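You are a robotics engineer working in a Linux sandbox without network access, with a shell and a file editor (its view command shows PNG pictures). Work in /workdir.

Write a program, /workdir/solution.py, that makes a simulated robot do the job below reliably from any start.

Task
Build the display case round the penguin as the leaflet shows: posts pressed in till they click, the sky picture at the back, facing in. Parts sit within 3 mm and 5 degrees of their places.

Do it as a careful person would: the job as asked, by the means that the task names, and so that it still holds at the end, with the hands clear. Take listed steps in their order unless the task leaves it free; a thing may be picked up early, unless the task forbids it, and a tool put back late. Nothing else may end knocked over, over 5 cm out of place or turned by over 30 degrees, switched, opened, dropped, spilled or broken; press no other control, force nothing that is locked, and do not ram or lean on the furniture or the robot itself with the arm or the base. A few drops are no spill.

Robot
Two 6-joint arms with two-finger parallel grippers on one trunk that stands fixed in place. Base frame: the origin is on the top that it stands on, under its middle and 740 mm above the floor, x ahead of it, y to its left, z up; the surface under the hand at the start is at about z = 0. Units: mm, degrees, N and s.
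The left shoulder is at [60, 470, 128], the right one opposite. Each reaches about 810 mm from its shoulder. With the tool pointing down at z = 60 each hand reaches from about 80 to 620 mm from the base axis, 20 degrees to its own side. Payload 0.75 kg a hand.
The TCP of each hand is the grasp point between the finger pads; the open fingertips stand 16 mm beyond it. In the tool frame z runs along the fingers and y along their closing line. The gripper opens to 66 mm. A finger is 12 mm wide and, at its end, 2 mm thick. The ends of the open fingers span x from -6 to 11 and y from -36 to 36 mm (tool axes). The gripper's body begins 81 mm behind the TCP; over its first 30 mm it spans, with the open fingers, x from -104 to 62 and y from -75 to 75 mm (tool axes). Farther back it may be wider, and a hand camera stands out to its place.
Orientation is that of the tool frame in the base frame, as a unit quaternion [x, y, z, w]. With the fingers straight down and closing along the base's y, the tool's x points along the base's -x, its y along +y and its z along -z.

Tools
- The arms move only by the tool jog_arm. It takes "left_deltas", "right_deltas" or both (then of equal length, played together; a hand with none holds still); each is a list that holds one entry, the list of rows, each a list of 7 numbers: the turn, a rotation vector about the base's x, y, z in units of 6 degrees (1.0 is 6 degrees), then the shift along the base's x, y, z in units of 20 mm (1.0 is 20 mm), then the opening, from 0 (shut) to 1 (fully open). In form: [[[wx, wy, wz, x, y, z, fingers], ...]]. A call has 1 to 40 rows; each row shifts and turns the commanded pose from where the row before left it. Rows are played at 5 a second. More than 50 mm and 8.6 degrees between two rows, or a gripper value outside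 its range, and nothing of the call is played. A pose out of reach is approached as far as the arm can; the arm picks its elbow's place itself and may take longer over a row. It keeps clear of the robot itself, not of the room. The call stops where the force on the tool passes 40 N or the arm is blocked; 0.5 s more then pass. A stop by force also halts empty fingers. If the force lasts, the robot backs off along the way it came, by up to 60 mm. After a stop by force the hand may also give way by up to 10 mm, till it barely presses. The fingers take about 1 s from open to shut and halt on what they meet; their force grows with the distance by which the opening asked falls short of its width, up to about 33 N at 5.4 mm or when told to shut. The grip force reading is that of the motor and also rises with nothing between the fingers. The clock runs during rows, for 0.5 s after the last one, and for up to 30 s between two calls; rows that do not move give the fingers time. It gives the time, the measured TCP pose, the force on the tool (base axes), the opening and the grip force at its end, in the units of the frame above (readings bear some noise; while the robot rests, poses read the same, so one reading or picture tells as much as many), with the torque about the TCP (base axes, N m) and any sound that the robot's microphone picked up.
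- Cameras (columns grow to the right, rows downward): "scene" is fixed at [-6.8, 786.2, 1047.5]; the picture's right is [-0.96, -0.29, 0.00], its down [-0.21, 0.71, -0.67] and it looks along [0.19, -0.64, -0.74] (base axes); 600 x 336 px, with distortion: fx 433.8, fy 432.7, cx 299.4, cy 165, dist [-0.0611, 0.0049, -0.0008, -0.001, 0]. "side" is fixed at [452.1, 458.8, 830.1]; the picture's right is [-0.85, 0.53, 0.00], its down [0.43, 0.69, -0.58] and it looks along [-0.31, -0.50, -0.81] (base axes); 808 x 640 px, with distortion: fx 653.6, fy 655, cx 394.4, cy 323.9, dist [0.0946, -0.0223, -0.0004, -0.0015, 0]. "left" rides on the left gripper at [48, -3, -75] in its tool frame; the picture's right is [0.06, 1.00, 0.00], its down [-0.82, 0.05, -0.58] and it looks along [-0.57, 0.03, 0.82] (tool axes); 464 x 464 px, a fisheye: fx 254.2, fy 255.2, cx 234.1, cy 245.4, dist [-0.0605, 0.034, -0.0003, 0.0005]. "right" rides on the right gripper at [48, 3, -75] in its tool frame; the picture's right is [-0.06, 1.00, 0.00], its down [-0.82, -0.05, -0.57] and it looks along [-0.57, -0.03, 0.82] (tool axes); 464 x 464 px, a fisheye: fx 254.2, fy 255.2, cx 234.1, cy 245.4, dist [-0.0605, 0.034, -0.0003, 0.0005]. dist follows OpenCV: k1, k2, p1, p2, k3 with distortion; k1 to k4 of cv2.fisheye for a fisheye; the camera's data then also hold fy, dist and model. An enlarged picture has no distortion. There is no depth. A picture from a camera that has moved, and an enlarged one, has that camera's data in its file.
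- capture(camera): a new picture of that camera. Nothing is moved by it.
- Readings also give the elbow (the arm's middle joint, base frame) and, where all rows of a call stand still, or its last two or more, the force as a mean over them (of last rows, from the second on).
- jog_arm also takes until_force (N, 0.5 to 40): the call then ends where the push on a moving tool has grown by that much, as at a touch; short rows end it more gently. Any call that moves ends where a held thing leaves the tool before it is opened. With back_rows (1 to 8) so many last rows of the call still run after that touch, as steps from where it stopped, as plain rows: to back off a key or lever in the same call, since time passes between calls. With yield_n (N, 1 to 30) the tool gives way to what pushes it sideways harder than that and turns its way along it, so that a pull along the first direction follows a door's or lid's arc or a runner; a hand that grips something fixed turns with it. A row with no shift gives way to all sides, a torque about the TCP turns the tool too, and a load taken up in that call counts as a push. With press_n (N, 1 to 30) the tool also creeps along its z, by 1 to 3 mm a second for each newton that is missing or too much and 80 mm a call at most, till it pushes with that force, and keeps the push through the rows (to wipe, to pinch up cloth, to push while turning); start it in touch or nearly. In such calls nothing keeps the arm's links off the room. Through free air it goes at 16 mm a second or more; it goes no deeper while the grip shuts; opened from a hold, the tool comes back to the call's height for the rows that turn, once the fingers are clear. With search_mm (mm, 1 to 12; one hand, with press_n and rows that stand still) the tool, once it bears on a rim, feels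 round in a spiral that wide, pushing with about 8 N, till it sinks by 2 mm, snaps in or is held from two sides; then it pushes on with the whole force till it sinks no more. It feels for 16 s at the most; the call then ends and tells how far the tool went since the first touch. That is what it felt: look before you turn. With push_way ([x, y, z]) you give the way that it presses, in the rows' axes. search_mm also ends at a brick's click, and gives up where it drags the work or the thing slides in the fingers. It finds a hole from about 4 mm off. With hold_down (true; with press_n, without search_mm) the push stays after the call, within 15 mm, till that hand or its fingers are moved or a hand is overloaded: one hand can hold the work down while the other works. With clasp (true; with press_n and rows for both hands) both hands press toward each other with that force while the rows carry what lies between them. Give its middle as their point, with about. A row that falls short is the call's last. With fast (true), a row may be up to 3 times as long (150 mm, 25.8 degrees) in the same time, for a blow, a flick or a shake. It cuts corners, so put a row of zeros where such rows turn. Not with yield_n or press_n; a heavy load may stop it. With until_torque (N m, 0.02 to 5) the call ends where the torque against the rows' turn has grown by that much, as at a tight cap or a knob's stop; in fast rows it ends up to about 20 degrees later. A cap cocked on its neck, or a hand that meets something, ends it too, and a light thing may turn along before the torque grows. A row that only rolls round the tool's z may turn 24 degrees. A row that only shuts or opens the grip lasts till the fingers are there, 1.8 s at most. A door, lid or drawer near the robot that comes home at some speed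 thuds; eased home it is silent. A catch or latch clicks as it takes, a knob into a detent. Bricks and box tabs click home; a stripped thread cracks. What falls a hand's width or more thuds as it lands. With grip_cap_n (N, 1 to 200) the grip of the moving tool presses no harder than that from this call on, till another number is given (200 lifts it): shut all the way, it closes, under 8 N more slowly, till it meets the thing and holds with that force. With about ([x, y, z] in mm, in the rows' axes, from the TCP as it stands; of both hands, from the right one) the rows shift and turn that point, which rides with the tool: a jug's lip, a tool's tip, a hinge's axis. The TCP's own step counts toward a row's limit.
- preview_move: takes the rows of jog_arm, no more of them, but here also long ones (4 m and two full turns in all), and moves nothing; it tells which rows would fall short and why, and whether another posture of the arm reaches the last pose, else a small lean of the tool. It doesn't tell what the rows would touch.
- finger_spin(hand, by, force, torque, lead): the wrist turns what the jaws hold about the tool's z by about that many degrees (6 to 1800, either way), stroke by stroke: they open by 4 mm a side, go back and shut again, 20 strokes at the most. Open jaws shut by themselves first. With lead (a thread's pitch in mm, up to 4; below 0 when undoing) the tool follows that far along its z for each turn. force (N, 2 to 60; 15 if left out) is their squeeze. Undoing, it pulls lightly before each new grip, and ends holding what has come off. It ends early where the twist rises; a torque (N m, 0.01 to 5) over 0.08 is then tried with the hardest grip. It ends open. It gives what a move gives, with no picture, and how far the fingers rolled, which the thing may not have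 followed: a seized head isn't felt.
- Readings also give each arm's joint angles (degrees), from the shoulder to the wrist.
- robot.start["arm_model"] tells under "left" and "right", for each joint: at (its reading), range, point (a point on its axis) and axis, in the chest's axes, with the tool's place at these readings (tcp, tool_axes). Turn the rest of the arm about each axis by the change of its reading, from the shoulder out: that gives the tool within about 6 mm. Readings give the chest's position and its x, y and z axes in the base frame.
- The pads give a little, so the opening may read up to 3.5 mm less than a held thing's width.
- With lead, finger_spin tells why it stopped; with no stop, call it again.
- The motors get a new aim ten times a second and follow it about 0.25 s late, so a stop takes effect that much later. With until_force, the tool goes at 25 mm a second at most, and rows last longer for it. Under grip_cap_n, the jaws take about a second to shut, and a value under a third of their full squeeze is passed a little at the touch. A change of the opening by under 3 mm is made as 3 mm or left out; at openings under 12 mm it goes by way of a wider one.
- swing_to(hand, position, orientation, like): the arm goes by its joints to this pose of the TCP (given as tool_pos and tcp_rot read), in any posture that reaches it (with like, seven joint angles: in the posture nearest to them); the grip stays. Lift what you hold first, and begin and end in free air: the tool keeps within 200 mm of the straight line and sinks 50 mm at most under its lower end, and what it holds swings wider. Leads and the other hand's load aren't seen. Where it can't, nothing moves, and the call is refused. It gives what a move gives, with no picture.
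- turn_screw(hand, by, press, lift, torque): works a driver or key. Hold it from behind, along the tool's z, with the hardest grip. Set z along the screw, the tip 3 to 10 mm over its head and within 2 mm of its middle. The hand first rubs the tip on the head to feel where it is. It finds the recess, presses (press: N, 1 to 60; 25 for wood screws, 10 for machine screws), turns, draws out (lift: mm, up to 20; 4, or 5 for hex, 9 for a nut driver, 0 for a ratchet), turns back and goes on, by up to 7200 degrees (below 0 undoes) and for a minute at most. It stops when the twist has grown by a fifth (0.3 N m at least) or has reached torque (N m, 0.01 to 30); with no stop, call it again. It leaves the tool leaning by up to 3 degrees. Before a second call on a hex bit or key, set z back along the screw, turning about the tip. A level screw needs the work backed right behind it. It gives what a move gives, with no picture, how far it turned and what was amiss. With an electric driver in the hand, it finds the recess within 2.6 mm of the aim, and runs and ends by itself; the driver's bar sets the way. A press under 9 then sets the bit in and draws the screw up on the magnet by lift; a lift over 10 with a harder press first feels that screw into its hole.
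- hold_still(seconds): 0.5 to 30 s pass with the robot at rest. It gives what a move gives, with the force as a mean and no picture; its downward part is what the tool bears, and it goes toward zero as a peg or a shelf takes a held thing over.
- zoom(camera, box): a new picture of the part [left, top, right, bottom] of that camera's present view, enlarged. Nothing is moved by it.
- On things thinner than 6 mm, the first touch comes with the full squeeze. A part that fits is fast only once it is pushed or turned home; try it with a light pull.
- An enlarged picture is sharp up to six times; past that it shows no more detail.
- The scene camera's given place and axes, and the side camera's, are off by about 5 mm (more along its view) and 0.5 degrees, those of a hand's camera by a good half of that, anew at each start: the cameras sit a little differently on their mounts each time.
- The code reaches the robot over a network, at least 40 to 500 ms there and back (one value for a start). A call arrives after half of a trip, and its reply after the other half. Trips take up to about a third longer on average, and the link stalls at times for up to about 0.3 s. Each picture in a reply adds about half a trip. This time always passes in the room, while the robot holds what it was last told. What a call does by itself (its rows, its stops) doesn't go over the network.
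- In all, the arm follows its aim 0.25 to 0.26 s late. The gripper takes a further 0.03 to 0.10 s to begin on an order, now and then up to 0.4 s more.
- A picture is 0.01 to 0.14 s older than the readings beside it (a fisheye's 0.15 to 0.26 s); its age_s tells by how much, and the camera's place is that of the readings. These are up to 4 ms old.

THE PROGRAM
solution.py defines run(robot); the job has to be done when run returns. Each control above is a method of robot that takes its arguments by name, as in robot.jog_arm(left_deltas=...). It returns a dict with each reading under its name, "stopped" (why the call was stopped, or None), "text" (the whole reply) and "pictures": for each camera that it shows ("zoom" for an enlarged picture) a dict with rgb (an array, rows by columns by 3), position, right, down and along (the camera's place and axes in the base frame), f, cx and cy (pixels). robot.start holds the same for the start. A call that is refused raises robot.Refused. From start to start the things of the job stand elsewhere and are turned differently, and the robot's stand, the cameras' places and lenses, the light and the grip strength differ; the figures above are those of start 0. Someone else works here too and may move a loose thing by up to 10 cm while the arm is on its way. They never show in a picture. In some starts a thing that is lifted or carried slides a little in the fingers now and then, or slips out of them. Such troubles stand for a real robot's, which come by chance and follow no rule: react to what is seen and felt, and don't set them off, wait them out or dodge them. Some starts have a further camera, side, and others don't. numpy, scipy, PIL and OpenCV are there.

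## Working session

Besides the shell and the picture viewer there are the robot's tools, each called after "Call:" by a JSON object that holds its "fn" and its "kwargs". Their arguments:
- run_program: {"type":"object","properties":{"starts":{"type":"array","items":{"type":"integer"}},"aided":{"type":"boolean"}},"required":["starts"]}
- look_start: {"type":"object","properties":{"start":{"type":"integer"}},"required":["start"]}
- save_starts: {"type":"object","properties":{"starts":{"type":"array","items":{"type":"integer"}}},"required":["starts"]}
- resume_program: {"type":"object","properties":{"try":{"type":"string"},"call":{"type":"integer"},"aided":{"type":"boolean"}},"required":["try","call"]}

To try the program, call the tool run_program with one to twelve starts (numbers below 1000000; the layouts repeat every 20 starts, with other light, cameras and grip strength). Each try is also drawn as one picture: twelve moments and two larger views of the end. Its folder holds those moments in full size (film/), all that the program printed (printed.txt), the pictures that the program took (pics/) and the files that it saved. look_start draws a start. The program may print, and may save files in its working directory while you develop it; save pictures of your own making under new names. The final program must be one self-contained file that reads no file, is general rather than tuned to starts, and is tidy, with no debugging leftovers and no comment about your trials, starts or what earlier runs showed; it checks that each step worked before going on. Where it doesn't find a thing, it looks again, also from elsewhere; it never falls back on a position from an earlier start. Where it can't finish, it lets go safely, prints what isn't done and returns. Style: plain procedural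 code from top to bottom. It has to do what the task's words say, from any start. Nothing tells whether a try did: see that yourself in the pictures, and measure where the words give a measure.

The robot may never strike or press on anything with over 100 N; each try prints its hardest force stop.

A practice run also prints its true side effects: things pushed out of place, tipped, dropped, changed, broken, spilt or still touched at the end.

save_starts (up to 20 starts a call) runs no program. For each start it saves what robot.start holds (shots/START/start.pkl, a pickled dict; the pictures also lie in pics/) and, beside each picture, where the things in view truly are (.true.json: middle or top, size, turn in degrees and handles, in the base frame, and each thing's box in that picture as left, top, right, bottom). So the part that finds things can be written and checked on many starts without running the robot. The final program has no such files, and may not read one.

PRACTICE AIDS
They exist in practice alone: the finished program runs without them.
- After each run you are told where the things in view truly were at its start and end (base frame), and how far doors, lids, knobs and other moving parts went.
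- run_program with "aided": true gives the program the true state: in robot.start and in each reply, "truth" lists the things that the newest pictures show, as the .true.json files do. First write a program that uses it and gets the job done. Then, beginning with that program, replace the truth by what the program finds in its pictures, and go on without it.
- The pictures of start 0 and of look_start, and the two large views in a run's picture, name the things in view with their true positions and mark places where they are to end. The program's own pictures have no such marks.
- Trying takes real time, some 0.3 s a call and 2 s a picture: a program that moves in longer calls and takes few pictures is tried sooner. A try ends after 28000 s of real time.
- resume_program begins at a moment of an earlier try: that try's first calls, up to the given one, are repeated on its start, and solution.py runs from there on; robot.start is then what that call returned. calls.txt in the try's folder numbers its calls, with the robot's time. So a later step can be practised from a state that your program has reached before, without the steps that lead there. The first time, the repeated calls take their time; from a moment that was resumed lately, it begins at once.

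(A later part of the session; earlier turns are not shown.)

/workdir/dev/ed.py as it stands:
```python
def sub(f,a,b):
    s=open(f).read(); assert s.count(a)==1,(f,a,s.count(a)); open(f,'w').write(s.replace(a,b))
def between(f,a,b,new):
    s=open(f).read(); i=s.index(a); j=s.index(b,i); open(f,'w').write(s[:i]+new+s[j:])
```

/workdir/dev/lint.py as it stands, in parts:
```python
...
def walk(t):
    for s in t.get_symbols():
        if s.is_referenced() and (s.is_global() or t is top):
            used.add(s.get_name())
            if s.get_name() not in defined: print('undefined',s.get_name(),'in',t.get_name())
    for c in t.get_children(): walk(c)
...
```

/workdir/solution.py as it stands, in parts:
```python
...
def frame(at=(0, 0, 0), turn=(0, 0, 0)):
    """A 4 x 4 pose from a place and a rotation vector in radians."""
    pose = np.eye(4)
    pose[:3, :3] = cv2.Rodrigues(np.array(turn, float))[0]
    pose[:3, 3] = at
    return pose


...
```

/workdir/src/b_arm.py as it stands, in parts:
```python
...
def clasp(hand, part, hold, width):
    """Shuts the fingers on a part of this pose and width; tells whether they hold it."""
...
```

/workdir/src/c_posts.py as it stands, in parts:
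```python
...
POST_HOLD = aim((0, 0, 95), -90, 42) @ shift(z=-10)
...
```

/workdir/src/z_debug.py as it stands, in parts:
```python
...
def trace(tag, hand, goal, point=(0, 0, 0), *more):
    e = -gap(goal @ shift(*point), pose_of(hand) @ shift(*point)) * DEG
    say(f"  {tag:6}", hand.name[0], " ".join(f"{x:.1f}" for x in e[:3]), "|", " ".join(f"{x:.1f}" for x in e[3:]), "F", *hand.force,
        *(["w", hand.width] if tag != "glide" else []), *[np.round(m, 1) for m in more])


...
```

```bash
cd /workdir; sed -n 700,1356p solution.py | head -c 29000
```

```text
    else:
        move(hand, shift(*spot - tool_of(hand)[:3, 3]) @ pose_of(hand))


# ---------------------------------------------------------------- the plinth

def watch(hand, place, heading):
    """Sends an empty hand to look down at a place on the case from its own side."""
    move(hand, shift(*apply(hand.kit.case, place)) @ spin(z=-heading * hand.side) @ aim((-135, 0, 85), 0, 38))


def case_model(kit, posts, screens=()):
    """The plinth and the upper parts of these posts, but for what the case itself and the screens hide."""
    def model(eye, reach):
        edges = np.concatenate([np.zeros((0, 3, 3))] + [outline(box, eye, 4, 0.5) for box in posts])
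        parts = [("walnut", plinth_edges(eye)), ("any", edges[(edges[:, 0, 2] > 80) & (edges[:, 0, 2] < 139)])]
        return [(kind, edges[~hidden(edges[:, 0] + edges[:, 2], eye, [PENGUIN, *kit.posts, *screens])])
                for kind, edges in parts if len(edges)]

    return model


def fit_plinth(kit, guess, views, farthest):
    """Fits the plinth's outline, which is sought up to farthest mm from guess."""
    reaches = [reach for reach in (14, 10, 6, 4, 2.5, 1.5) if reach <= farthest]
    return fit(guess, views, case_model(kit, []), guess[:3, 3], (0.01, 0.01, 5, 5, 5, 0.01), reaches)


def case_guess(view, case, model):
    """The pose, up to about 110 mm from this one, at which the case's outline has most contrast."""
    image = np.log(smooth(view) + 20)
    steps = np.arange(-18.0, 19, 4)
    shifts = np.stack(np.meshgrid(steps, steps, [0]), -1).reshape(-1, 3)
    guesses = []
    for x, y, yaw in product(range(-100, 101, 40), range(-100, 101, 40), range(-36, 37, 3)):
        pose = shift(x, y) @ case @ spin(z=yaw)
        scores = 0
        for kind, edges in model(apply(inverse(pose), view.pose[:3, 3]), 0):
            sides = (apply(pose, edges[:, 0] + way * edges[:, 2]) + shifts[:, None] for way in (-2.5, 2.5))
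            inner, outer = (sample(image, pixels_of(view, points)) for points in sides)
            contrast = 2 * (outer - inner)[..., 2] if kind == "walnut" else 1.2 * np.linalg.norm(outer - inner, axis=2)
            scores = scores + np.tanh(contrast).mean(1)
        guesses.append((shift(*shifts[scores.argmax()]) @ pose, scores.max() - 0.001 * np.hypot(x, y)))
    return max(guesses, key=lambda guess: guess[1])[0]


def find_case(hand):
    """Seeks the case, which stands loose, all round its last place; tells whether it is seen."""
    kit = hand.kit
    view = look(hand)[0]
    result = fit_plinth(kit, case_guess(view, kit.case, case_model(kit, kit.posts)), [view], 10)
    if result.edges < 15 or result.edge_share < 0.55:
        return False
    kit.case = result.pose
    return True


def see_case(hand, *points):
    """Follows small shifts of the plinth. Gives a close-up of it and of the points."""
    kit = hand.kit
    corners = apply(kit.case, [(x, y, z) for x in (-70, 70) for y in (-70, 70) for z in (9, 70)])
    view = look(hand, [*corners, *points])[1]
    result = fit_plinth(kit, kit.case, [view], 14)
    if result.edges < 15 or result.edge_share < 0.55:
        raise Trouble("the plinth is not to be seen")
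    kit.case = result.pose
    return view


# ---------------------------------------------------------------- the posts
# A post's frame has its origin in the middle of its foot.

POST_HOLD = aim((0, 0, 95), -90, 42) @ shift(z=-10)
POST_LEAN = spin(x=-4.5, y=-4.5)
POST_SHAFT = [(x, y, z) for x in (-5.5, 5.5) for y in (-5.5, 5.5) for z in range(40, 66, 2)]


def post_model(eye, reach):
    """The lower part of a post: its outline and, if one faces the eye, a groove."""
    body = outline((-8, -8, 0, 8, 8, 124), eye, 4, 0.5)
    bearing = np.degrees(np.arctan2(eye[1], eye[0]))
    facing = 90 * round(bearing / 90)
    groove = np.concatenate([edge((8, 2.2 * side, 16), (8, 2.2 * side, 72), (0, side, 0), 8) for side in (1, -1)])
    model = [("any", body[body[:, 0, 2] < 72])]
    return model + [("dark", groove @ spin(z=facing)[:3, :3].T)] * int(abs(bearing - facing) < 15)


def see_held_post(hand, other):
    """Finds, from both hands' cameras, how the post sits in the fingers; tells whether it could."""
    ends = [(0, 0, -25), (0, 0, 75)]
    views = [see_case(other, *apply(pose_of(hand), ends)), look(hand, apply(pose_of(hand), ends))[1]]
    hand.kit.case = fit_plinth(hand.kit, hand.kit.case, views, 6).pose
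    tool = tool_of(hand)
    gripped = tool @ inverse(POST_HOLD)
    marked = [(view, likeness(view, apply(pose_of(hand), POST_SHAFT))) for view in views]
    guess, clearness = find_slid(gripped, tool, post_model, marked, (-3, -1.5, 0, 1.5, 3))
    result = fit(guess, views, post_model, apply(guess, (0, 0, 90)), (1.5, 0.5, 0.4, 0.4, 1.5, 1.5), (3, 2, 1.2, 0.8))
    if clearness < 0.4 or result.edge_share < 0.65:
        return False
    hand.held = inverse(tool) @ result.pose
    return True


def take_post(hand, place):
    post = shift(*place, 9)
    hold = post @ POST_HOLD
    for _ in range(3):
        move(hand, shift(0, 30, 80) @ hold)
        look(hand)
        grip(hand, 40, 1)
        move(hand, shift(0, 20, 24) @ hold, 80)
        look(hand)
        glide(hand, hold, (0, -20, -24), 6)
        grip(hand, 14, 4)
        if clasp(hand, post, POST_HOLD, 16):
            move(hand, shift(z=35) @ post, 40)
            move(hand, shift(z=152) @ post)
            return
    raise Trouble("a post is not in its rack")


def enter_socket(hand, socket):
    """Dips the low corner of a leaning post into the socket and slides it, barely pressing, into
    the socket's corner, where the foot drops in; tells whether it did."""
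    above = socket @ shift(1.3, -0.9, 0) @ POST_LEAN
    if np.linalg.norm(miss_of(hand, above)[1][:2]) > 5:
        return False
    glide(hand, above, DOWN, 3, limit=5)
    for _ in range(12):
        turn, miss = miss_of(hand, socket @ shift(-0.3, 0.7, 0) @ POST_LEAN)
        if miss[2] > 3:
            return glide(hand, socket @ shift(0.3, 0.2, -7) @ POST_LEAN, DOWN, 1.6, limit=9)
        nudge(hand, (*0.6 * miss[:2], np.clip(0.3 * (hand.force[2] - 5.5), -1, 0.6)), 0.3 * turn)
    return False


def press_post(hand, socket):
    """Sets an entered post upright and presses it down till it clicks or slides in the fingers."""
    for _ in range(8):
        turn, miss = miss_of(hand, socket)
        if np.abs(turn).max() < 0.008:
            break
        nudge(hand, (*0.6 * miss[:2], -1.0 if miss[2] < 11 else 0), 0.6 * turn)
    for force in range(6, 37, 3):
        upright = shift(z=-miss_of(hand, socket)[1][2]) @ socket
        bear_down(hand, angles_for(hand, upright), force)
        if hand.kit.clicked or miss_of(hand, socket)[1][2] > 17 or hand.force[2] > 32:
            break
    bear_down(hand, hand.angles, 0)


def set_post(hand, other, socket):
    """Puts the held post in a socket, presses it till it clicks and lets go."""
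    kit = hand.kit
    kit.clicked = False
    move(hand, kit.case @ shift(socket[0, 3], max(socket[1, 3], 0), 161))
    see_case(other)
    look(hand)
    for _ in range(4):
        move(hand, kit.case @ socket @ shift(z=42) @ POST_LEAN, 100)
        if not see_held_post(hand, other):
            move(other, shift(z=15) @ pose_of(other))
            continue
        glide(hand, kit.case @ socket @ shift(1.3, -0.9, 15) @ POST_LEAN, DOWN, 5)
        if see_held_post(hand, other) and enter_socket(hand, kit.case @ socket):
            press_post(hand, kit.case @ socket)
        if kit.clicked:
            break
    else:
        raise Trouble("a post does not click into its socket")
    release(hand, 40)
    move(hand, shift(0, 20, 90) @ pose_of(hand), 80)


def fit_post(left, right, place, socket):
    x, y, _ = socket[:3, 3]
    watch(right, (x, y, 120), 105 if x > 0 and y > 0 else 62)
    if left.origin is None:
        take_post(left, place)
    set_post(left, right, socket)


# ---------------------------------------------------------------- the panes
# A pane's frame has its origin in the middle of its lower edge, x along that edge and z up.
# A slot is the pose of a pane that is just entering its grooves.

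SLOTS = {"back": shift(52, 0, 141) @ spin(z=90), "right": shift(0, -52, 141),
         "left": shift(0, 52, 141), "front": shift(-52, 0, 141) @ spin(z=90)}
WATCHED_FROM = {"back": 42, "right": 65, "left": 65, "front": 128}
PANE = (-48, -1.5, 0, 48, 1.5, 109)
FAR, NEAR = (48, 0, 0), (-48, 0, 0)
PANE_LEAN = spin(y=4)
AROUND_SLOT = [(x, 0, z) for x in (-64, 64) for z in (-25, 50)]


def find_sky(hand):
    """The place in the rack of the pane that shows a yellow sun in a blue sky toward the front."""
    ring = np.array([(0, np.cos(angle), np.sin(angle)) for angle in np.arange(12) * np.pi / 6])
    for spot in ((-110, -240, 240), (-140, -230, 215), (-70, -260, 235)):
        move(hand, aim(spot, 5, 20))
        view = look(hand)[0]
        scores = []
        for x, y in RACKED_PANES:
            sun, sky = (np.median(blueness(sample(view.image, pixels_of(view, ring * radius + (x, y - 25, 101)))))
                        for radius in (4, 16))
            scores.append(sky - sun if sky > 0.1 else 0)
        if max(scores) > 0.25:
            return RACKED_PANES[int(np.argmax(scores))]
    raise Trouble("the sky picture is not to be seen")


def racked_pane(hand, place):
    return shift(*place, 13) @ spin(z=-90 * hand.side)


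def pane_hold(tilt):
    """The deepest hold at this tilt that keeps the fingers off the post under them."""
    return aim((0, 0, 55 + 0.9 * tilt), 0, tilt)


def plan_pane(hands, place, slot):
    """The hand and the hold that take a pane to its slot without stretching an arm too far."""
    plans = []
    for hand in hands:
        poses = shift(z=35) @ racked_pane(hand, place), hand.kit.case @ slot @ shift(z=12) @ PANE_LEAN
        for tilt in range(39, 55, 3):
            farthest = max(stretch(hand, pose @ pane_hold(tilt)) for pose in poses)
            plans.append((max(farthest, 550) + 0.5 * tilt, hand, pane_hold(tilt)))
    return min(plans, key=lambda plan: plan[0])[1:]


def take_pane(hand, place, hold):
    pane = racked_pane(hand, place)
    for _ in range(3):
        for height in (130, 85):
            move(hand, pane @ shift(-70 if hand.name == "left" else -35, 0, height) @ pane_hold(39))
            look(hand)
        grip(hand, 30, 1)
        move(hand, pane @ shift(-15, 0, 40) @ hold, 80)
        glide(hand, pane @ hold, pane[:3, :3] @ (15, 0, -40), 6)
        grip(hand, 8, 3)
        if clasp(hand, pane, hold, 3):
            return
    raise Trouble("a pane is not in its rack")


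def lift_pane(hand):
    move(hand, shift(z=35) @ hand.origin, 40)
    move(hand, shift(0, 75 if hand.name == "left" else 0, 165) @ hand.origin)


def follow_posts(kit, views, near, count, screens, reaches):
    """Finds where the case stands from the plinth and the posts nearest to a place on top of it.
    screens are boxes that may hide them."""
    posts = sorted(SET_POSTS, key=lambda box: np.linalg.norm(np.add(box[:2], 8) - near[:2]))[:count]
    model, spread = case_model(kit, posts, screens), (0.01, 0.01, 1, 2, 2, 0.01)
    results = [fit(guess, views, model, apply(guess, near), spread, reaches)
               for guess in (kit.case, fit_plinth(kit, kit.case, views, 3 * reaches[0]).pose)]
    result = max(results, key=lambda each: each.edges)
    if result.edge_share < 0.57:
        raise Trouble("the posts are not to be seen")
    kit.case = result.pose


def pane_model(placing, kind):
    """The outline of a pane that has this pose in the case's frame, but for what the fingers hide."""
    def model(eye, reach):
        edges = outline(PANE, eye, 4, 0.3)
        x, _, z = edges[:, 0].T
        edges = edges[z < np.where((abs(eye[1]) < 15) & (x < 0), 100, 70)]
        return [(kind, edges[~hidden(apply(placing, edges[:, 0]), apply(placing, eye), SET_POSTS, 1)])]

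    return model


def see_held_pane(hand, other, slot, kind, before):
    """Finds, from both hands' cameras, where the posts stand and how the pane sits in the fingers;
    tells whether it could. before holds the other hand's views from before the pane came.

    The pads keep the pane flat, so it is sought in their plane. The holding hand sees it edge on
    and faintly, so its views only refine what the other hand finds.
    """
    kit = hand.kit
    own = look(hand, apply(kit.case @ slot, [(52, -14, -25), (52, 14, -25), (48, 0, 50)]))
    wide, close = look(other, apply(kit.case @ slot, AROUND_SLOT))
    tool = tool_of(hand)
    swing = np.degrees(np.arctan2(hand.held[0, 2], hand.held[2, 2]))
    pane = tool @ shift(hand.held[0, 3], 0, hand.held[2, 3]) @ spin(y=swing)
    follow_posts(kit, [wide, close], slot[:3, 3], 4, [], (5, 3, 2, 1.5, 1))
    corners = apply(inverse(kit.case) @ pane, [(x, 0, z) for x in (-48, 48) for z in (0, 109)])
    screen = (*corners.min(0) - 2.5, *corners.max(0) + 2.5)
    follow_posts(kit, [*own, wide, close], slot[:3, 3], 2, [screen], (1.5, 1))
    model = pane_model(inverse(kit.case) @ pane, kind)
    change = np.min([change_of(wide, view) for view in before], axis=0)
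    results = [fit(guess, [close], model, tool[:3, 3], (0.01, 1.5, 0.01, 1.5, 0.01, 1.5), (2, 1.5, 1))
               for guess in (pane, find_slid(pane, tool, model, [(wide, change)], [0])[0])]
    best = max(results, key=lambda each: each.edges)
    result = fit(best.pose, [*own, close], model, tool[:3, 3], (0.25, 1.5, 0.25, 1.5, 0.3, 1.5), (0.8, 0.6))
    if best.edge_share < 0.55:
        return False
    hand.held = inverse(tool) @ result.pose
    return True


def leaning(slot, corner, along, height):
    """The pose of a leaning pane that has one corner at this place in the slot."""
    return slot @ shift(along, 0, height) @ PANE_LEAN @ shift(*-np.array(corner))


def enter_slot(hand, slot):
    """Leads a leaning pane in by its far corner, then by its near one, and sets it upright;
    tells whether nothing stopped it."""
    tries = [(0, 0), (0, 0.8), (0, -0.8), (0, 1.6), (0, -1.6)]
    return (np.linalg.norm(miss_of(hand, leaning(slot, FAR, 47.4, 10), FAR)[1][:2]) < 3
            and peck(hand, leaning(slot, FAR, 47.4, -4), FAR, tries)
            and peck(hand, leaning(slot, NEAR, -47.6, -5), NEAR, tries)
            and glide(hand, slot @ shift(z=-12) @ spin(y=1), DOWN, 2, limit=8))


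def in_grooves(hand, slot):
    """Whether both lower corners of the held pane lie in the grooves."""
    corners = apply(inverse(slot) @ pose_of(hand), [FAR, NEAR])
    return (corners[:, 2] < -3).all() and (np.abs(corners - [FAR, NEAR])[:, :2] < 2.5).all()


def lower_pane(hand, slot):
    """Lowers an entered pane onto the plinth."""
    for _ in range(4):
        glide(hand, slot @ shift(z=-25), DOWN, 4)
        glide(hand, slot @ shift(z=-112), DOWN, 10)
        bear_down(hand, hand.angles, 0)
        if miss_of(hand, slot @ shift(z=-110))[1][2] > -8:
            return
    raise Trouble("a pane sticks in its grooves")


def set_pane(hand, other, slot, kind, before):
    """Slides the held pane down the grooves of a slot and lets go."""
    kit = hand.kit
    move(hand, kit.case @ slot @ shift(z=36) @ PANE_LEAN)
    look(hand)
    for height in (28, 40, 34, 46):
        move(hand, leaning(kit.case @ slot, FAR, 47.4, height), 60)
        if not see_held_pane(hand, other, slot, kind, before):
            continue
        glide(hand, leaning(kit.case @ slot, FAR, 47.4, 10), DOWN, 3, FAR)
        if (see_held_pane(hand, other, slot, kind, before) and enter_slot(hand, kit.case @ slot)
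                and see_held_pane(hand, other, slot, kind, before) and in_grooves(hand, kit.case @ slot)):
            break
        bear_down(hand, hand.angles, 0)
        move(hand, shift(z=25) @ pose_of(hand), 40)
    else:
        raise Trouble("a pane does not go into its grooves")
    try:
        lower_pane(hand, kit.case @ slot)
    except Trouble:
        if hand.origin is not None:
            raise
    release(hand, 20)
    away = shift(*(kit.case @ slot)[:3, :3] @ (-15, 0, 60))
    move(hand, away @ pose_of(hand), 80)
    grip(hand, 66, 1)
    move(hand, away @ pose_of(hand))


def fit_pane(left, right, place, side):
    """Takes a pane to one side of the case. Gives the hand that watched."""
    slot, kit = SLOTS[side], left.kit
    holding = [each for each in kit.hands if each.origin is not None]
    hand, hold = plan_pane(holding or (kit.hands if side == "left" else [right]), place, slot)
    other = left if hand is right else right
    if hand is left and not holding:
        move(right, aim((60, -380, 260), 45, 10))
        take_pane(hand, place, hold)
        lift_pane(hand)
        move(hand, kit.case @ shift(-100, 120, 180) @ spin(z=-45))
        look(hand)
    if side == "right" and not holding:
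        move(right, aim((0, -260, 260), 70, 30))
    watch(other, slot[:3, 3], WATCHED_FROM[side])
    before = [snapshot(other)]
    if hand.origin is None:
        take_pane(hand, place, hold)
        before.append(snapshot(other))
        lift_pane(hand)
    set_pane(hand, other, slot, "any" if side == "back" else "tinted", before)
    return other


def pane_home(hand, slot):
    """Whether a pane's upper edge is seen level with the tops of the posts."""
    view = look(hand, apply(slot, AROUND_SLOT))[1]
    points = np.stack(np.meshgrid(np.linspace(-34, 34, 70), [0], np.linspace(-3, 3, 13), indexing="ij"), -1)
    colours = np.log(sample(smooth(view), pixels_of(view, apply(slot, points[:, 0]))) + 10)
    steps = np.linalg.norm(np.median(colours[:, 3:] - colours[:, :-3], axis=0), axis=1)
    return steps.max() > 0.09


def check_pane(hand, side):
    """Makes sure, from up to three places, that a pane is all the way down."""
    slot = SLOTS[side]
    for height in (0, 30, 60):
        watch(hand, slot[:3, 3] + (0, 0, height), WATCHED_FROM[side])
        if pane_home(hand, hand.kit.case @ slot):
            return
    raise Trouble("a pane is not seen to be down")


# ---------------------------------------------------------------- the lid
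# The lid's frame has its origin in the middle of its underside.

LID = (-65.8, -65.8, 0.2, 65.8, 65.8, 7.8)
KNOB = np.concatenate([edge((10.1, -1.5, 26), (10.1, 1.5, 26), (1, 0, 0), 3) @ spin(z=angle)[:3, :3]
                       for angle in range(0, 360, 18)])
LID_SEAT = shift(z=140.5)


def lid_model(eye, reach):
    return [("walnut", outline(LID, eye, 6, 0.3))]


def lid_guesses(view, count):
    """The likeliest poses of the lid, a walnut square, lying on the board."""
    steps = np.arange(-450.0, 451, 3)
    grid = np.stack(np.meshgrid(steps, steps, [0], indexing="ij"), -1)[:, :, 0]
    image = smooth(view)
    guesses = []
    for yaw in range(-44, 45, 4):
        plane = shift(*view.pose[:2, 3], 17) @ spin(z=yaw)
        red, green, blue = np.moveaxis(sample(image, pixels_of(view, apply(plane, grid))), 2, 0)
        brown = np.clip((red - green) / (red + green + 20) / 0.06, 0, 1)
        scores = 2 * cv2.blur(brown, (40, 40))
        for axis, line in ((0, (42, 1)), (1, (1, 42))):
            for side in (1, -1):
                rise = np.tanh(3 * np.log((np.roll(blue, -2 * side, axis) + 20) / (blue + 20))) * brown
                scores += np.roll(cv2.blur(rise, line), -21 * side, axis)
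        for _ in range(count):
            best = np.unravel_index(scores.argmax(), scores.shape)
            guesses.append((scores[best], plane @ shift(*grid[best][:2], -8)))
            scores[np.linalg.norm(grid - grid[best], axis=2) < 60] = 0
    chosen = []
    for _, pose in sorted(guesses, key=lambda guess: -guess[0]):
        if all(np.linalg.norm(gap(pose, other)[3:]) > 30 for other in chosen):
            chosen.append(pose)
    return chosen[:count]


def fit_lid(guess, view):
    """The lid's pose if it lies at about guess, with its brass knob; else None.
    It lies level, unless it hangs over the board's edge."""
    def model(eye, reach):
        return [*lid_model(eye, reach), ("brass", KNOB)]

    results = []
    for spread in ((0.01, 0.01, 4, 8, 8, 0.01), (3, 3, 4, 8, 8, 2)):
        rough = fit(guess, [view], model, guess[:3, 3], spread, (12, 8, 5, 3))
        results.append(fit(rough.pose, [view], model, guess[:3, 3], (1, 1, 1, 2, 2, 1), (2, 1.5)))
    result = max(results, key=lambda each: each.edges)
    knob = match(view, result.pose, "brass", KNOB, 1.5)
    if result.edges < 50 or result.edge_share < 0.6 or not knob or np.isfinite(knob[2]).sum() < 12:
        return None
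    return result.pose @ spin(z=-90 * round((yaw_of(result.pose) - 5) / 90))


def find_lid(hand):
    for x, y in ((-50, 255), (-50, 170), (-50, 340), (-130, 270), (30, 270)):
        move(hand, aim((x, y, 250), -90, 0))
        view = look(hand)[0]
        for guess in lid_guesses(view, 4):
            lid = fit_lid(guess, view)
            if lid is not None:
                return lid
    raise Trouble("the lid is not to be seen")


def plan_lid(hand, lid):
    """The hold that neither folds the arm too tightly at the knob nor stretches it too far over the case."""
    holds = [aim((0, 0, 21.5), -55, tilt) @ shift(-1, 0, -8) for tilt in (30, 24, 18, 12)]
    over_case = hand.kit.case @ LID_SEAT @ shift(z=55)
    return min(holds, key=lambda hold: max(stretch(hand, over_case @ hold), 565) - min(stretch(hand, lid @ hold), 170))


def reach_lid(hand, lid):
    """Closes in on the knob, looking on the way; tells whether the fingers hold it."""
    hold = plan_lid(hand, lid)
    move(hand, lid @ shift(-12, 16, 100) @ hold)
    grip(hand, 48, 1)
    lid = fit_lid(lid, look(hand)[0])
    if lid is None:
        return False
    move(hand, lid @ shift(-9, 12, 36) @ hold, 80)
    lid = fit_lid(lid, snapshot(hand))
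    if lid is None or not glide(hand, lid @ hold, lid[:3, :3] @ (9, -12, -36), 6):
        return False
    grip(hand, 20, 4)
    return clasp(hand, lid, hold, 21)


def take_lid(hand):
    """Lifts the lid and brings it beside the case. The lid blinds the camera, and what was learnt
    with the arm folded at the knob holds only there, so the hand goes by its look from above."""
    for _ in range(4):
        lid = find_lid(hand)
        error, sag = hand.error, hand.sag
        if reach_lid(hand, lid):
            move(hand, shift(z=30) @ hand.origin, 40)
            hand.error, hand.sag = error, sag
            move(hand, shift(*hand.origin[:2, 3], 200) @ spin(z=yaw_of(hand.origin)))
            move(hand, hand.kit.case @ LID_SEAT @ shift(0, 150, 60))
            return
        move(hand, shift(z=60) @ pose_of(hand), 80)
    raise Trouble("the lid's knob cannot be gripped")


def see_top(hand, lid):
    """Looks at the top of the case from two sides. Follows the posts, and gives the lid's pose
    if it is near the one given; else None."""
    kit = hand.kit
    top = [(x, y, z) for x in (-68, 68) for y in (-68, 68) for z in (80, 175)]
    views = []
    for heading in sorted((48, 115), key=lambda each: -apply(spin(z=-each), tool_of(hand)[:3, 2])[0]):
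        watch(hand, (0, 0, 185), heading)
        views += look(hand, apply(kit.case, top))
    height = (inverse(kit.case) @ lid)[2, 3]
    screens = [(-69, -69, height - 3, 69, 69, height + 11), (50, -48, 31, 54, 48, 141)]
    follow_posts(kit, views, LID_SEAT[:3, 3], 4, screens, (5, 3, 2, 1.5, 1))
    guesses = [shift(x, y) @ lid for x, y in product((0, -16, 16), repeat=2)]
    results = [fit(guess, views[1::2], lid_model, guess[:3, 3], (4, 4, 4, 6, 6, 6), (14, 10, 6, 3, 2, 1.2, 0.8))
               for guess in guesses]
    result = max(results, key=lambda each: each.edges)
    return result.pose if result.edge_share > 0.55 else None


def see_held_lid(hand, other):
    lid = see_top(other, pose_of(hand))
    if lid is not None:
        hand.held = inverse(tool_of(hand)) @ lid
    return lid is not None


def set_lid(hand, other):
    """Lowers the held lid onto the pegs and lets go."""
    kit = hand.kit
    move(hand, kit.case @ LID_SEAT @ shift(z=55))
    tries = [(0, 0), (0, 0), (0.7, 0.7), (-0.7, 0.7), (-0.7, -0.7), (0.7, -0.7)]
    for _ in range(4):
        move(hand, kit.case @ LID_SEAT @ shift(z=36), 60)
        if not see_held_lid(hand, other):
            continue
        glide(hand, kit.case @ LID_SEAT @ shift(z=17), DOWN, 3)
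        if see_held_lid(hand, other) and peck(hand, kit.case @ LID_SEAT @ shift(z=2), (0, 0, 0), tries):
            break
    else:
        raise Trouble("the lid does not go onto the pegs")
    glide(hand, kit.case @ LID_SEAT @ shift(z=-3), DOWN, 1.6, limit=5)
    bear_down(hand, hand.angles, 0)
    release(hand, 40)
    move(hand, shift(-10, 15, 60) @ pose_of(hand), 80)


def fit_the_lid(left, right):
    park(left)
    watch(right, (0, 0, 185), 48)
    if left.origin is None:
        take_lid(left)
    set_lid(left, right)


def check_lid(left, right):
    """Makes sure that the lid lies flat on the posts; if it lies amiss, it is set again."""
    kit = left.kit
    if left.origin is not None:
        fit_the_lid(left, right)
    for _ in range(3):
        lid = see_top(right, kit.case @ LID_SEAT)
        if lid is None:
            continue
        miss = gap(lid, kit.case @ LID_SEAT)
        if np.linalg.norm(miss[:3]) < np.radians(1.5) and np.linalg.norm(miss[3:]) < 2.5:
            return
        watch(right, (0, 0, 185), 48)
        if reach_lid(left, lid):
            move(left, shift(z=40) @ pose_of(left), 40)
            set_lid(left, right)
    raise Trouble("the lid is not seen to lie on the posts")


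# ---------------------------------------------------------------- the job

def survey(kit):
    """Takes both hands aside and finds the case anew."""
    for hand in kit.hands:
        park(hand)
    for hand in kit.hands:
        if hand.origin is None and find_case(hand):
            break


def persist(kit, step, *arguments):
    """Does a step. If it goes wrong, the hands draw back, look again and take it up anew."""
    for _ in range(3):
        try:
            return step(*arguments)
        except Trouble:
            survey(kit)
    return step(*arguments)


def put_back(hand):
    """Returns the held part to where it was taken from."""
    for aside, height in ((75, 165), (0, 36)):
        move(hand, shift(0, aside * hand.side, height) @ hand.origin)
        with suppress(Trouble):
            look(hand)
    peck(hand, shift(z=1) @ hand.origin, (0, 0, 0), [(0, 0), (1, 1), (-1, 1), (-1, -1), (1, -1)])
    bear_down(hand, hand.angles, 0)
    release(hand, hand.width + 20)


def build(kit, undone):
    """Builds the case, and strikes each part off the list once it is in place."""
    left, right = kit.hands
    calibrate(left)
    calibrate(right)
    sky = persist(kit, find_sky, right)
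    clear = [place for place in RACKED_PANES if place != sky]
    survey(kit)
    for place, (x, y), post in zip(RACKED_POSTS, SOCKETS, SET_POSTS):
        persist(kit, fit_post, left, right, place, shift(x, y, 31))
        kit.posts.append(post)
        undone.pop(0)
    survey(kit)
    for place, side in ((sky, "back"), (clear[2], "left"), (clear[0], "right"), (clear[1], "front")):
        watcher = persist(kit, fit_pane, left, right, place, side)
        persist(kit, check_pane, watcher, side)
        undone.pop(0)
    persist(kit, fit_the_lid, left, right)
    persist(kit, check_lid, left, right)
    undone.pop(0)


def run(robot):
    kit = SimpleNamespace(case=np.eye(4), posts=[], clicked=False)
    kit.hands = [make_hand(robot, name, kit) for name in ("left", "right")]
    undone = ["back right post", "front right post", "front left post", "back left post",
              "sky pane", "left pane", "right pane", "front pane", "lid"]
    try:
        build(kit, undone)
        print("The display case is built.")
    except (Trouble, robot.Refused) as trouble:
        print(f"Stopped, since {trouble}. Not done: {', '.join(undone)}.")
    for hand in sorted(kit.hands, key=lambda each: each.origin is not None):
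        with suppress(Trouble, robot.Refused):
            park(hand)
            if hand.origin is not None:
                put_back(hand)
                park(hand)
```

```bash
cd /workdir; grep -n -A14 "^def clasp" src/b_arm.py; grep -n "clasp(" src/*.py; cat src/mk
```

```text
200:def clasp(hand, part, hold, width):
201-    """Shuts the fingers on a part of this pose and width; tells whether they hold it."""
202-    grip(hand, 0, 4)
203-    trace("taken", hand, part @ hold, (0, 0, 0), hand.reply[hand.name + "_grasp_force"])
204-    if not max(EMPTY, width - 3.5) < hand.width < width + 1.5:
205-        grip(hand, width + 24, 4)
206-        return False
207-    hand.held, hand.origin = inverse(hold), tool_of(hand) @ inverse(hold)
208-    return True
209-
210-
211-def release(hand, width):
212-    hand.held, hand.origin = np.eye(4), None
213-    grip(hand, width, 4)
214-
src/b_arm.py:200:def clasp(hand, part, hold, width):
src/c_posts.py:117:        if clasp(hand, post, POST_HOLD, 16):
src/d_panes.py:63:        if clasp(hand, pane, hold, 3):
src/e_lid.py:93:    return clasp(hand, lid, hold, 21)
src/x11.py:8:def clasp(hand, part, hold, width):
src/x11.py:9:    held = plain_clasp(hand, part, hold, width)
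#!/bin/bash
# mk [extra.py] : debug build ; mk final : stripped build
cd /workdir/src
if [ "$1" = final ]; then cat a_base.py b_arm.py c_posts.py d_panes.py e_lid.py f_job.py | grep -vE '^\s*(say|tell|note|trace|record)\(|# debug$' > ../solution.py
else cat a_base.py b_arm.py c_posts.py d_panes.py e_lid.py f_job.py z_debug.py $1 > ../solution.py; fi
python3 ../dev/lint.py ../solution.py
```

```bash
cd /workdir/src; PYTHONPATH=../dev python3 - <<'E'
from ed import *
sub('b_arm.py','def clasp(hand, part, hold, width):','def clasp(hand, hold, width):')
sub('b_arm.py','Shuts the fingers on a part of this pose and width; tells whether they hold it.','Shuts the fingers on a part of this width; tells whether they hold it. hold is the tool\'s\n    pose in the part\'s frame.')
sub('b_arm.py','''    trace("taken", hand, part @ hold, (0, 0, 0), hand.reply[hand.name + "_grasp_force"])\n''','')
sub('c_posts.py','clasp(hand, post, POST_HOLD, 16)','clasp(hand, POST_HOLD, 16)')
sub('d_panes.py','clasp(hand, pane, hold, 3)','clasp(hand, hold, 3)')
sub('e_lid.py','clasp(hand, lid, hold, 21)','clasp(hand, hold, 21)')
E
./mk final; grep -n "clasp(" ../solution.py; sed -n 603,616p ../solution.py; python3 -m py_compile ../solution.py && echo ok
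python3 - <<'E'
import ast
t=ast.parse(open('/workdir/solution.py').read())
for f in ast.walk(t):
    if isinstance(f,ast.FunctionDef):
        names={n.id for n in ast.walk(f) if isinstance(n,ast.Name)}
        for a in f.args.args:
            if a.arg not in names: print(f.name,a.arg)
E
md5sum ../solution.py; sed -n 316,357p ../solution.py
```

```text
unused []
long lines []
605:def clasp(hand, hold, width):
815:        if clasp(hand, POST_HOLD, 16):
942:        if clasp(hand, hold, 3):
1196:    return clasp(hand, hold, 21)


def clasp(hand, hold, width):
    """Shuts the fingers on a part of this width; tells whether they hold it. hold is the tool's
    pose in the part's frame."""
    grip(hand, 0, 4)
    if not max(EMPTY, width - 3.5) < hand.width < width + 1.5:
        grip(hand, width + 24, 4)
        return False
    hand.held, hand.origin = inverse(hold), tool_of(hand) @ inverse(hold)
    return True


def release(hand, width):
ok
post_model reach
lid_model reach
model reach
model reach
4d307d86fd01d8394e4a342e0c343d10  ../solution.py
    edges = edges[(edges[:, 0, 2] > 11) | (beyond > 0.35 * eye[2])]
    return edges[~hidden(edges[:, 0] + 1.5 * edges[:, 2], eye, [PLINTH, PENGUIN])]


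def board_model(case):
    """The board's rim, racks and grid lines, with the plinth standing at case."""
    wood = [POST_RACK, *RAILS]

    def model(eye, reach):
        case_eye = apply(inverse(case), eye)

        def in_sight(edges, offset, margin):
            points = edges[:, 0] + offset * edges[:, 2]
            return edges[~(hidden(points, eye, wood + CROSS_BARS, margin)
                           | hidden(apply(inverse(case), points), case_eye, [PLINTH, PENGUIN], margin))]

        plinth = plinth_edges(case_eye) @ case[:3, :3].T
        plinth[:, 0] += case[:3, 3]
        edges = np.concatenate([rim(*BOARD[:2], *BOARD[3:], 8) * [[1], [1], [-1]]]
                               + [outline(box, eye, 8, 0.6) for box in wood])
        return [("on blue", in_sight(edges, 1.5, 0)),
                ("grid", in_sight(GRID, 0, 2)) if reach < 5 else ("walnut", in_sight(plinth, 1.5, 0))]

    return model


def board_guesses(view, edges, span, count):
    """The likeliest poses of the board, judged by where the picture is blue and where not."""
    blue = np.clip((blueness(view.image) - 0.04) / 0.08, -1, 1) * (view.image.max(2) > 50)
    blue = cv2.GaussianBlur(blue.astype(np.float32), (0, 0), 1)
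    eye = view.pose[:3, 3]
    points = np.concatenate([edges[:, 0] + way * edges[:, 2] for way in (-9, -4, 4, 9)])
    weights = np.repeat([-1, -1, 1, 1], len(edges)) / np.linalg.norm(points - eye, axis=1)
    steps = np.linspace(-span, span, 2 * round(span / 6) + 1)
    shifts = np.stack(np.meshgrid(steps, steps, [-10, 0, 10]), -1).reshape(-1, 3)
    guesses = []
    for yaw in (-8, -4, 0, 4, 8):
        turned = shift(*eye) @ spin(z=yaw) @ shift(*-eye)
        scores = np.concatenate([sample(blue, pixels_of(view, apply(turned, points) + part[:, None])) @ weights
                                 for part in np.array_split(shifts, len(shifts) // 500 + 1)])
        for _ in range(2):
            best = shifts[scores.argmax()]
```

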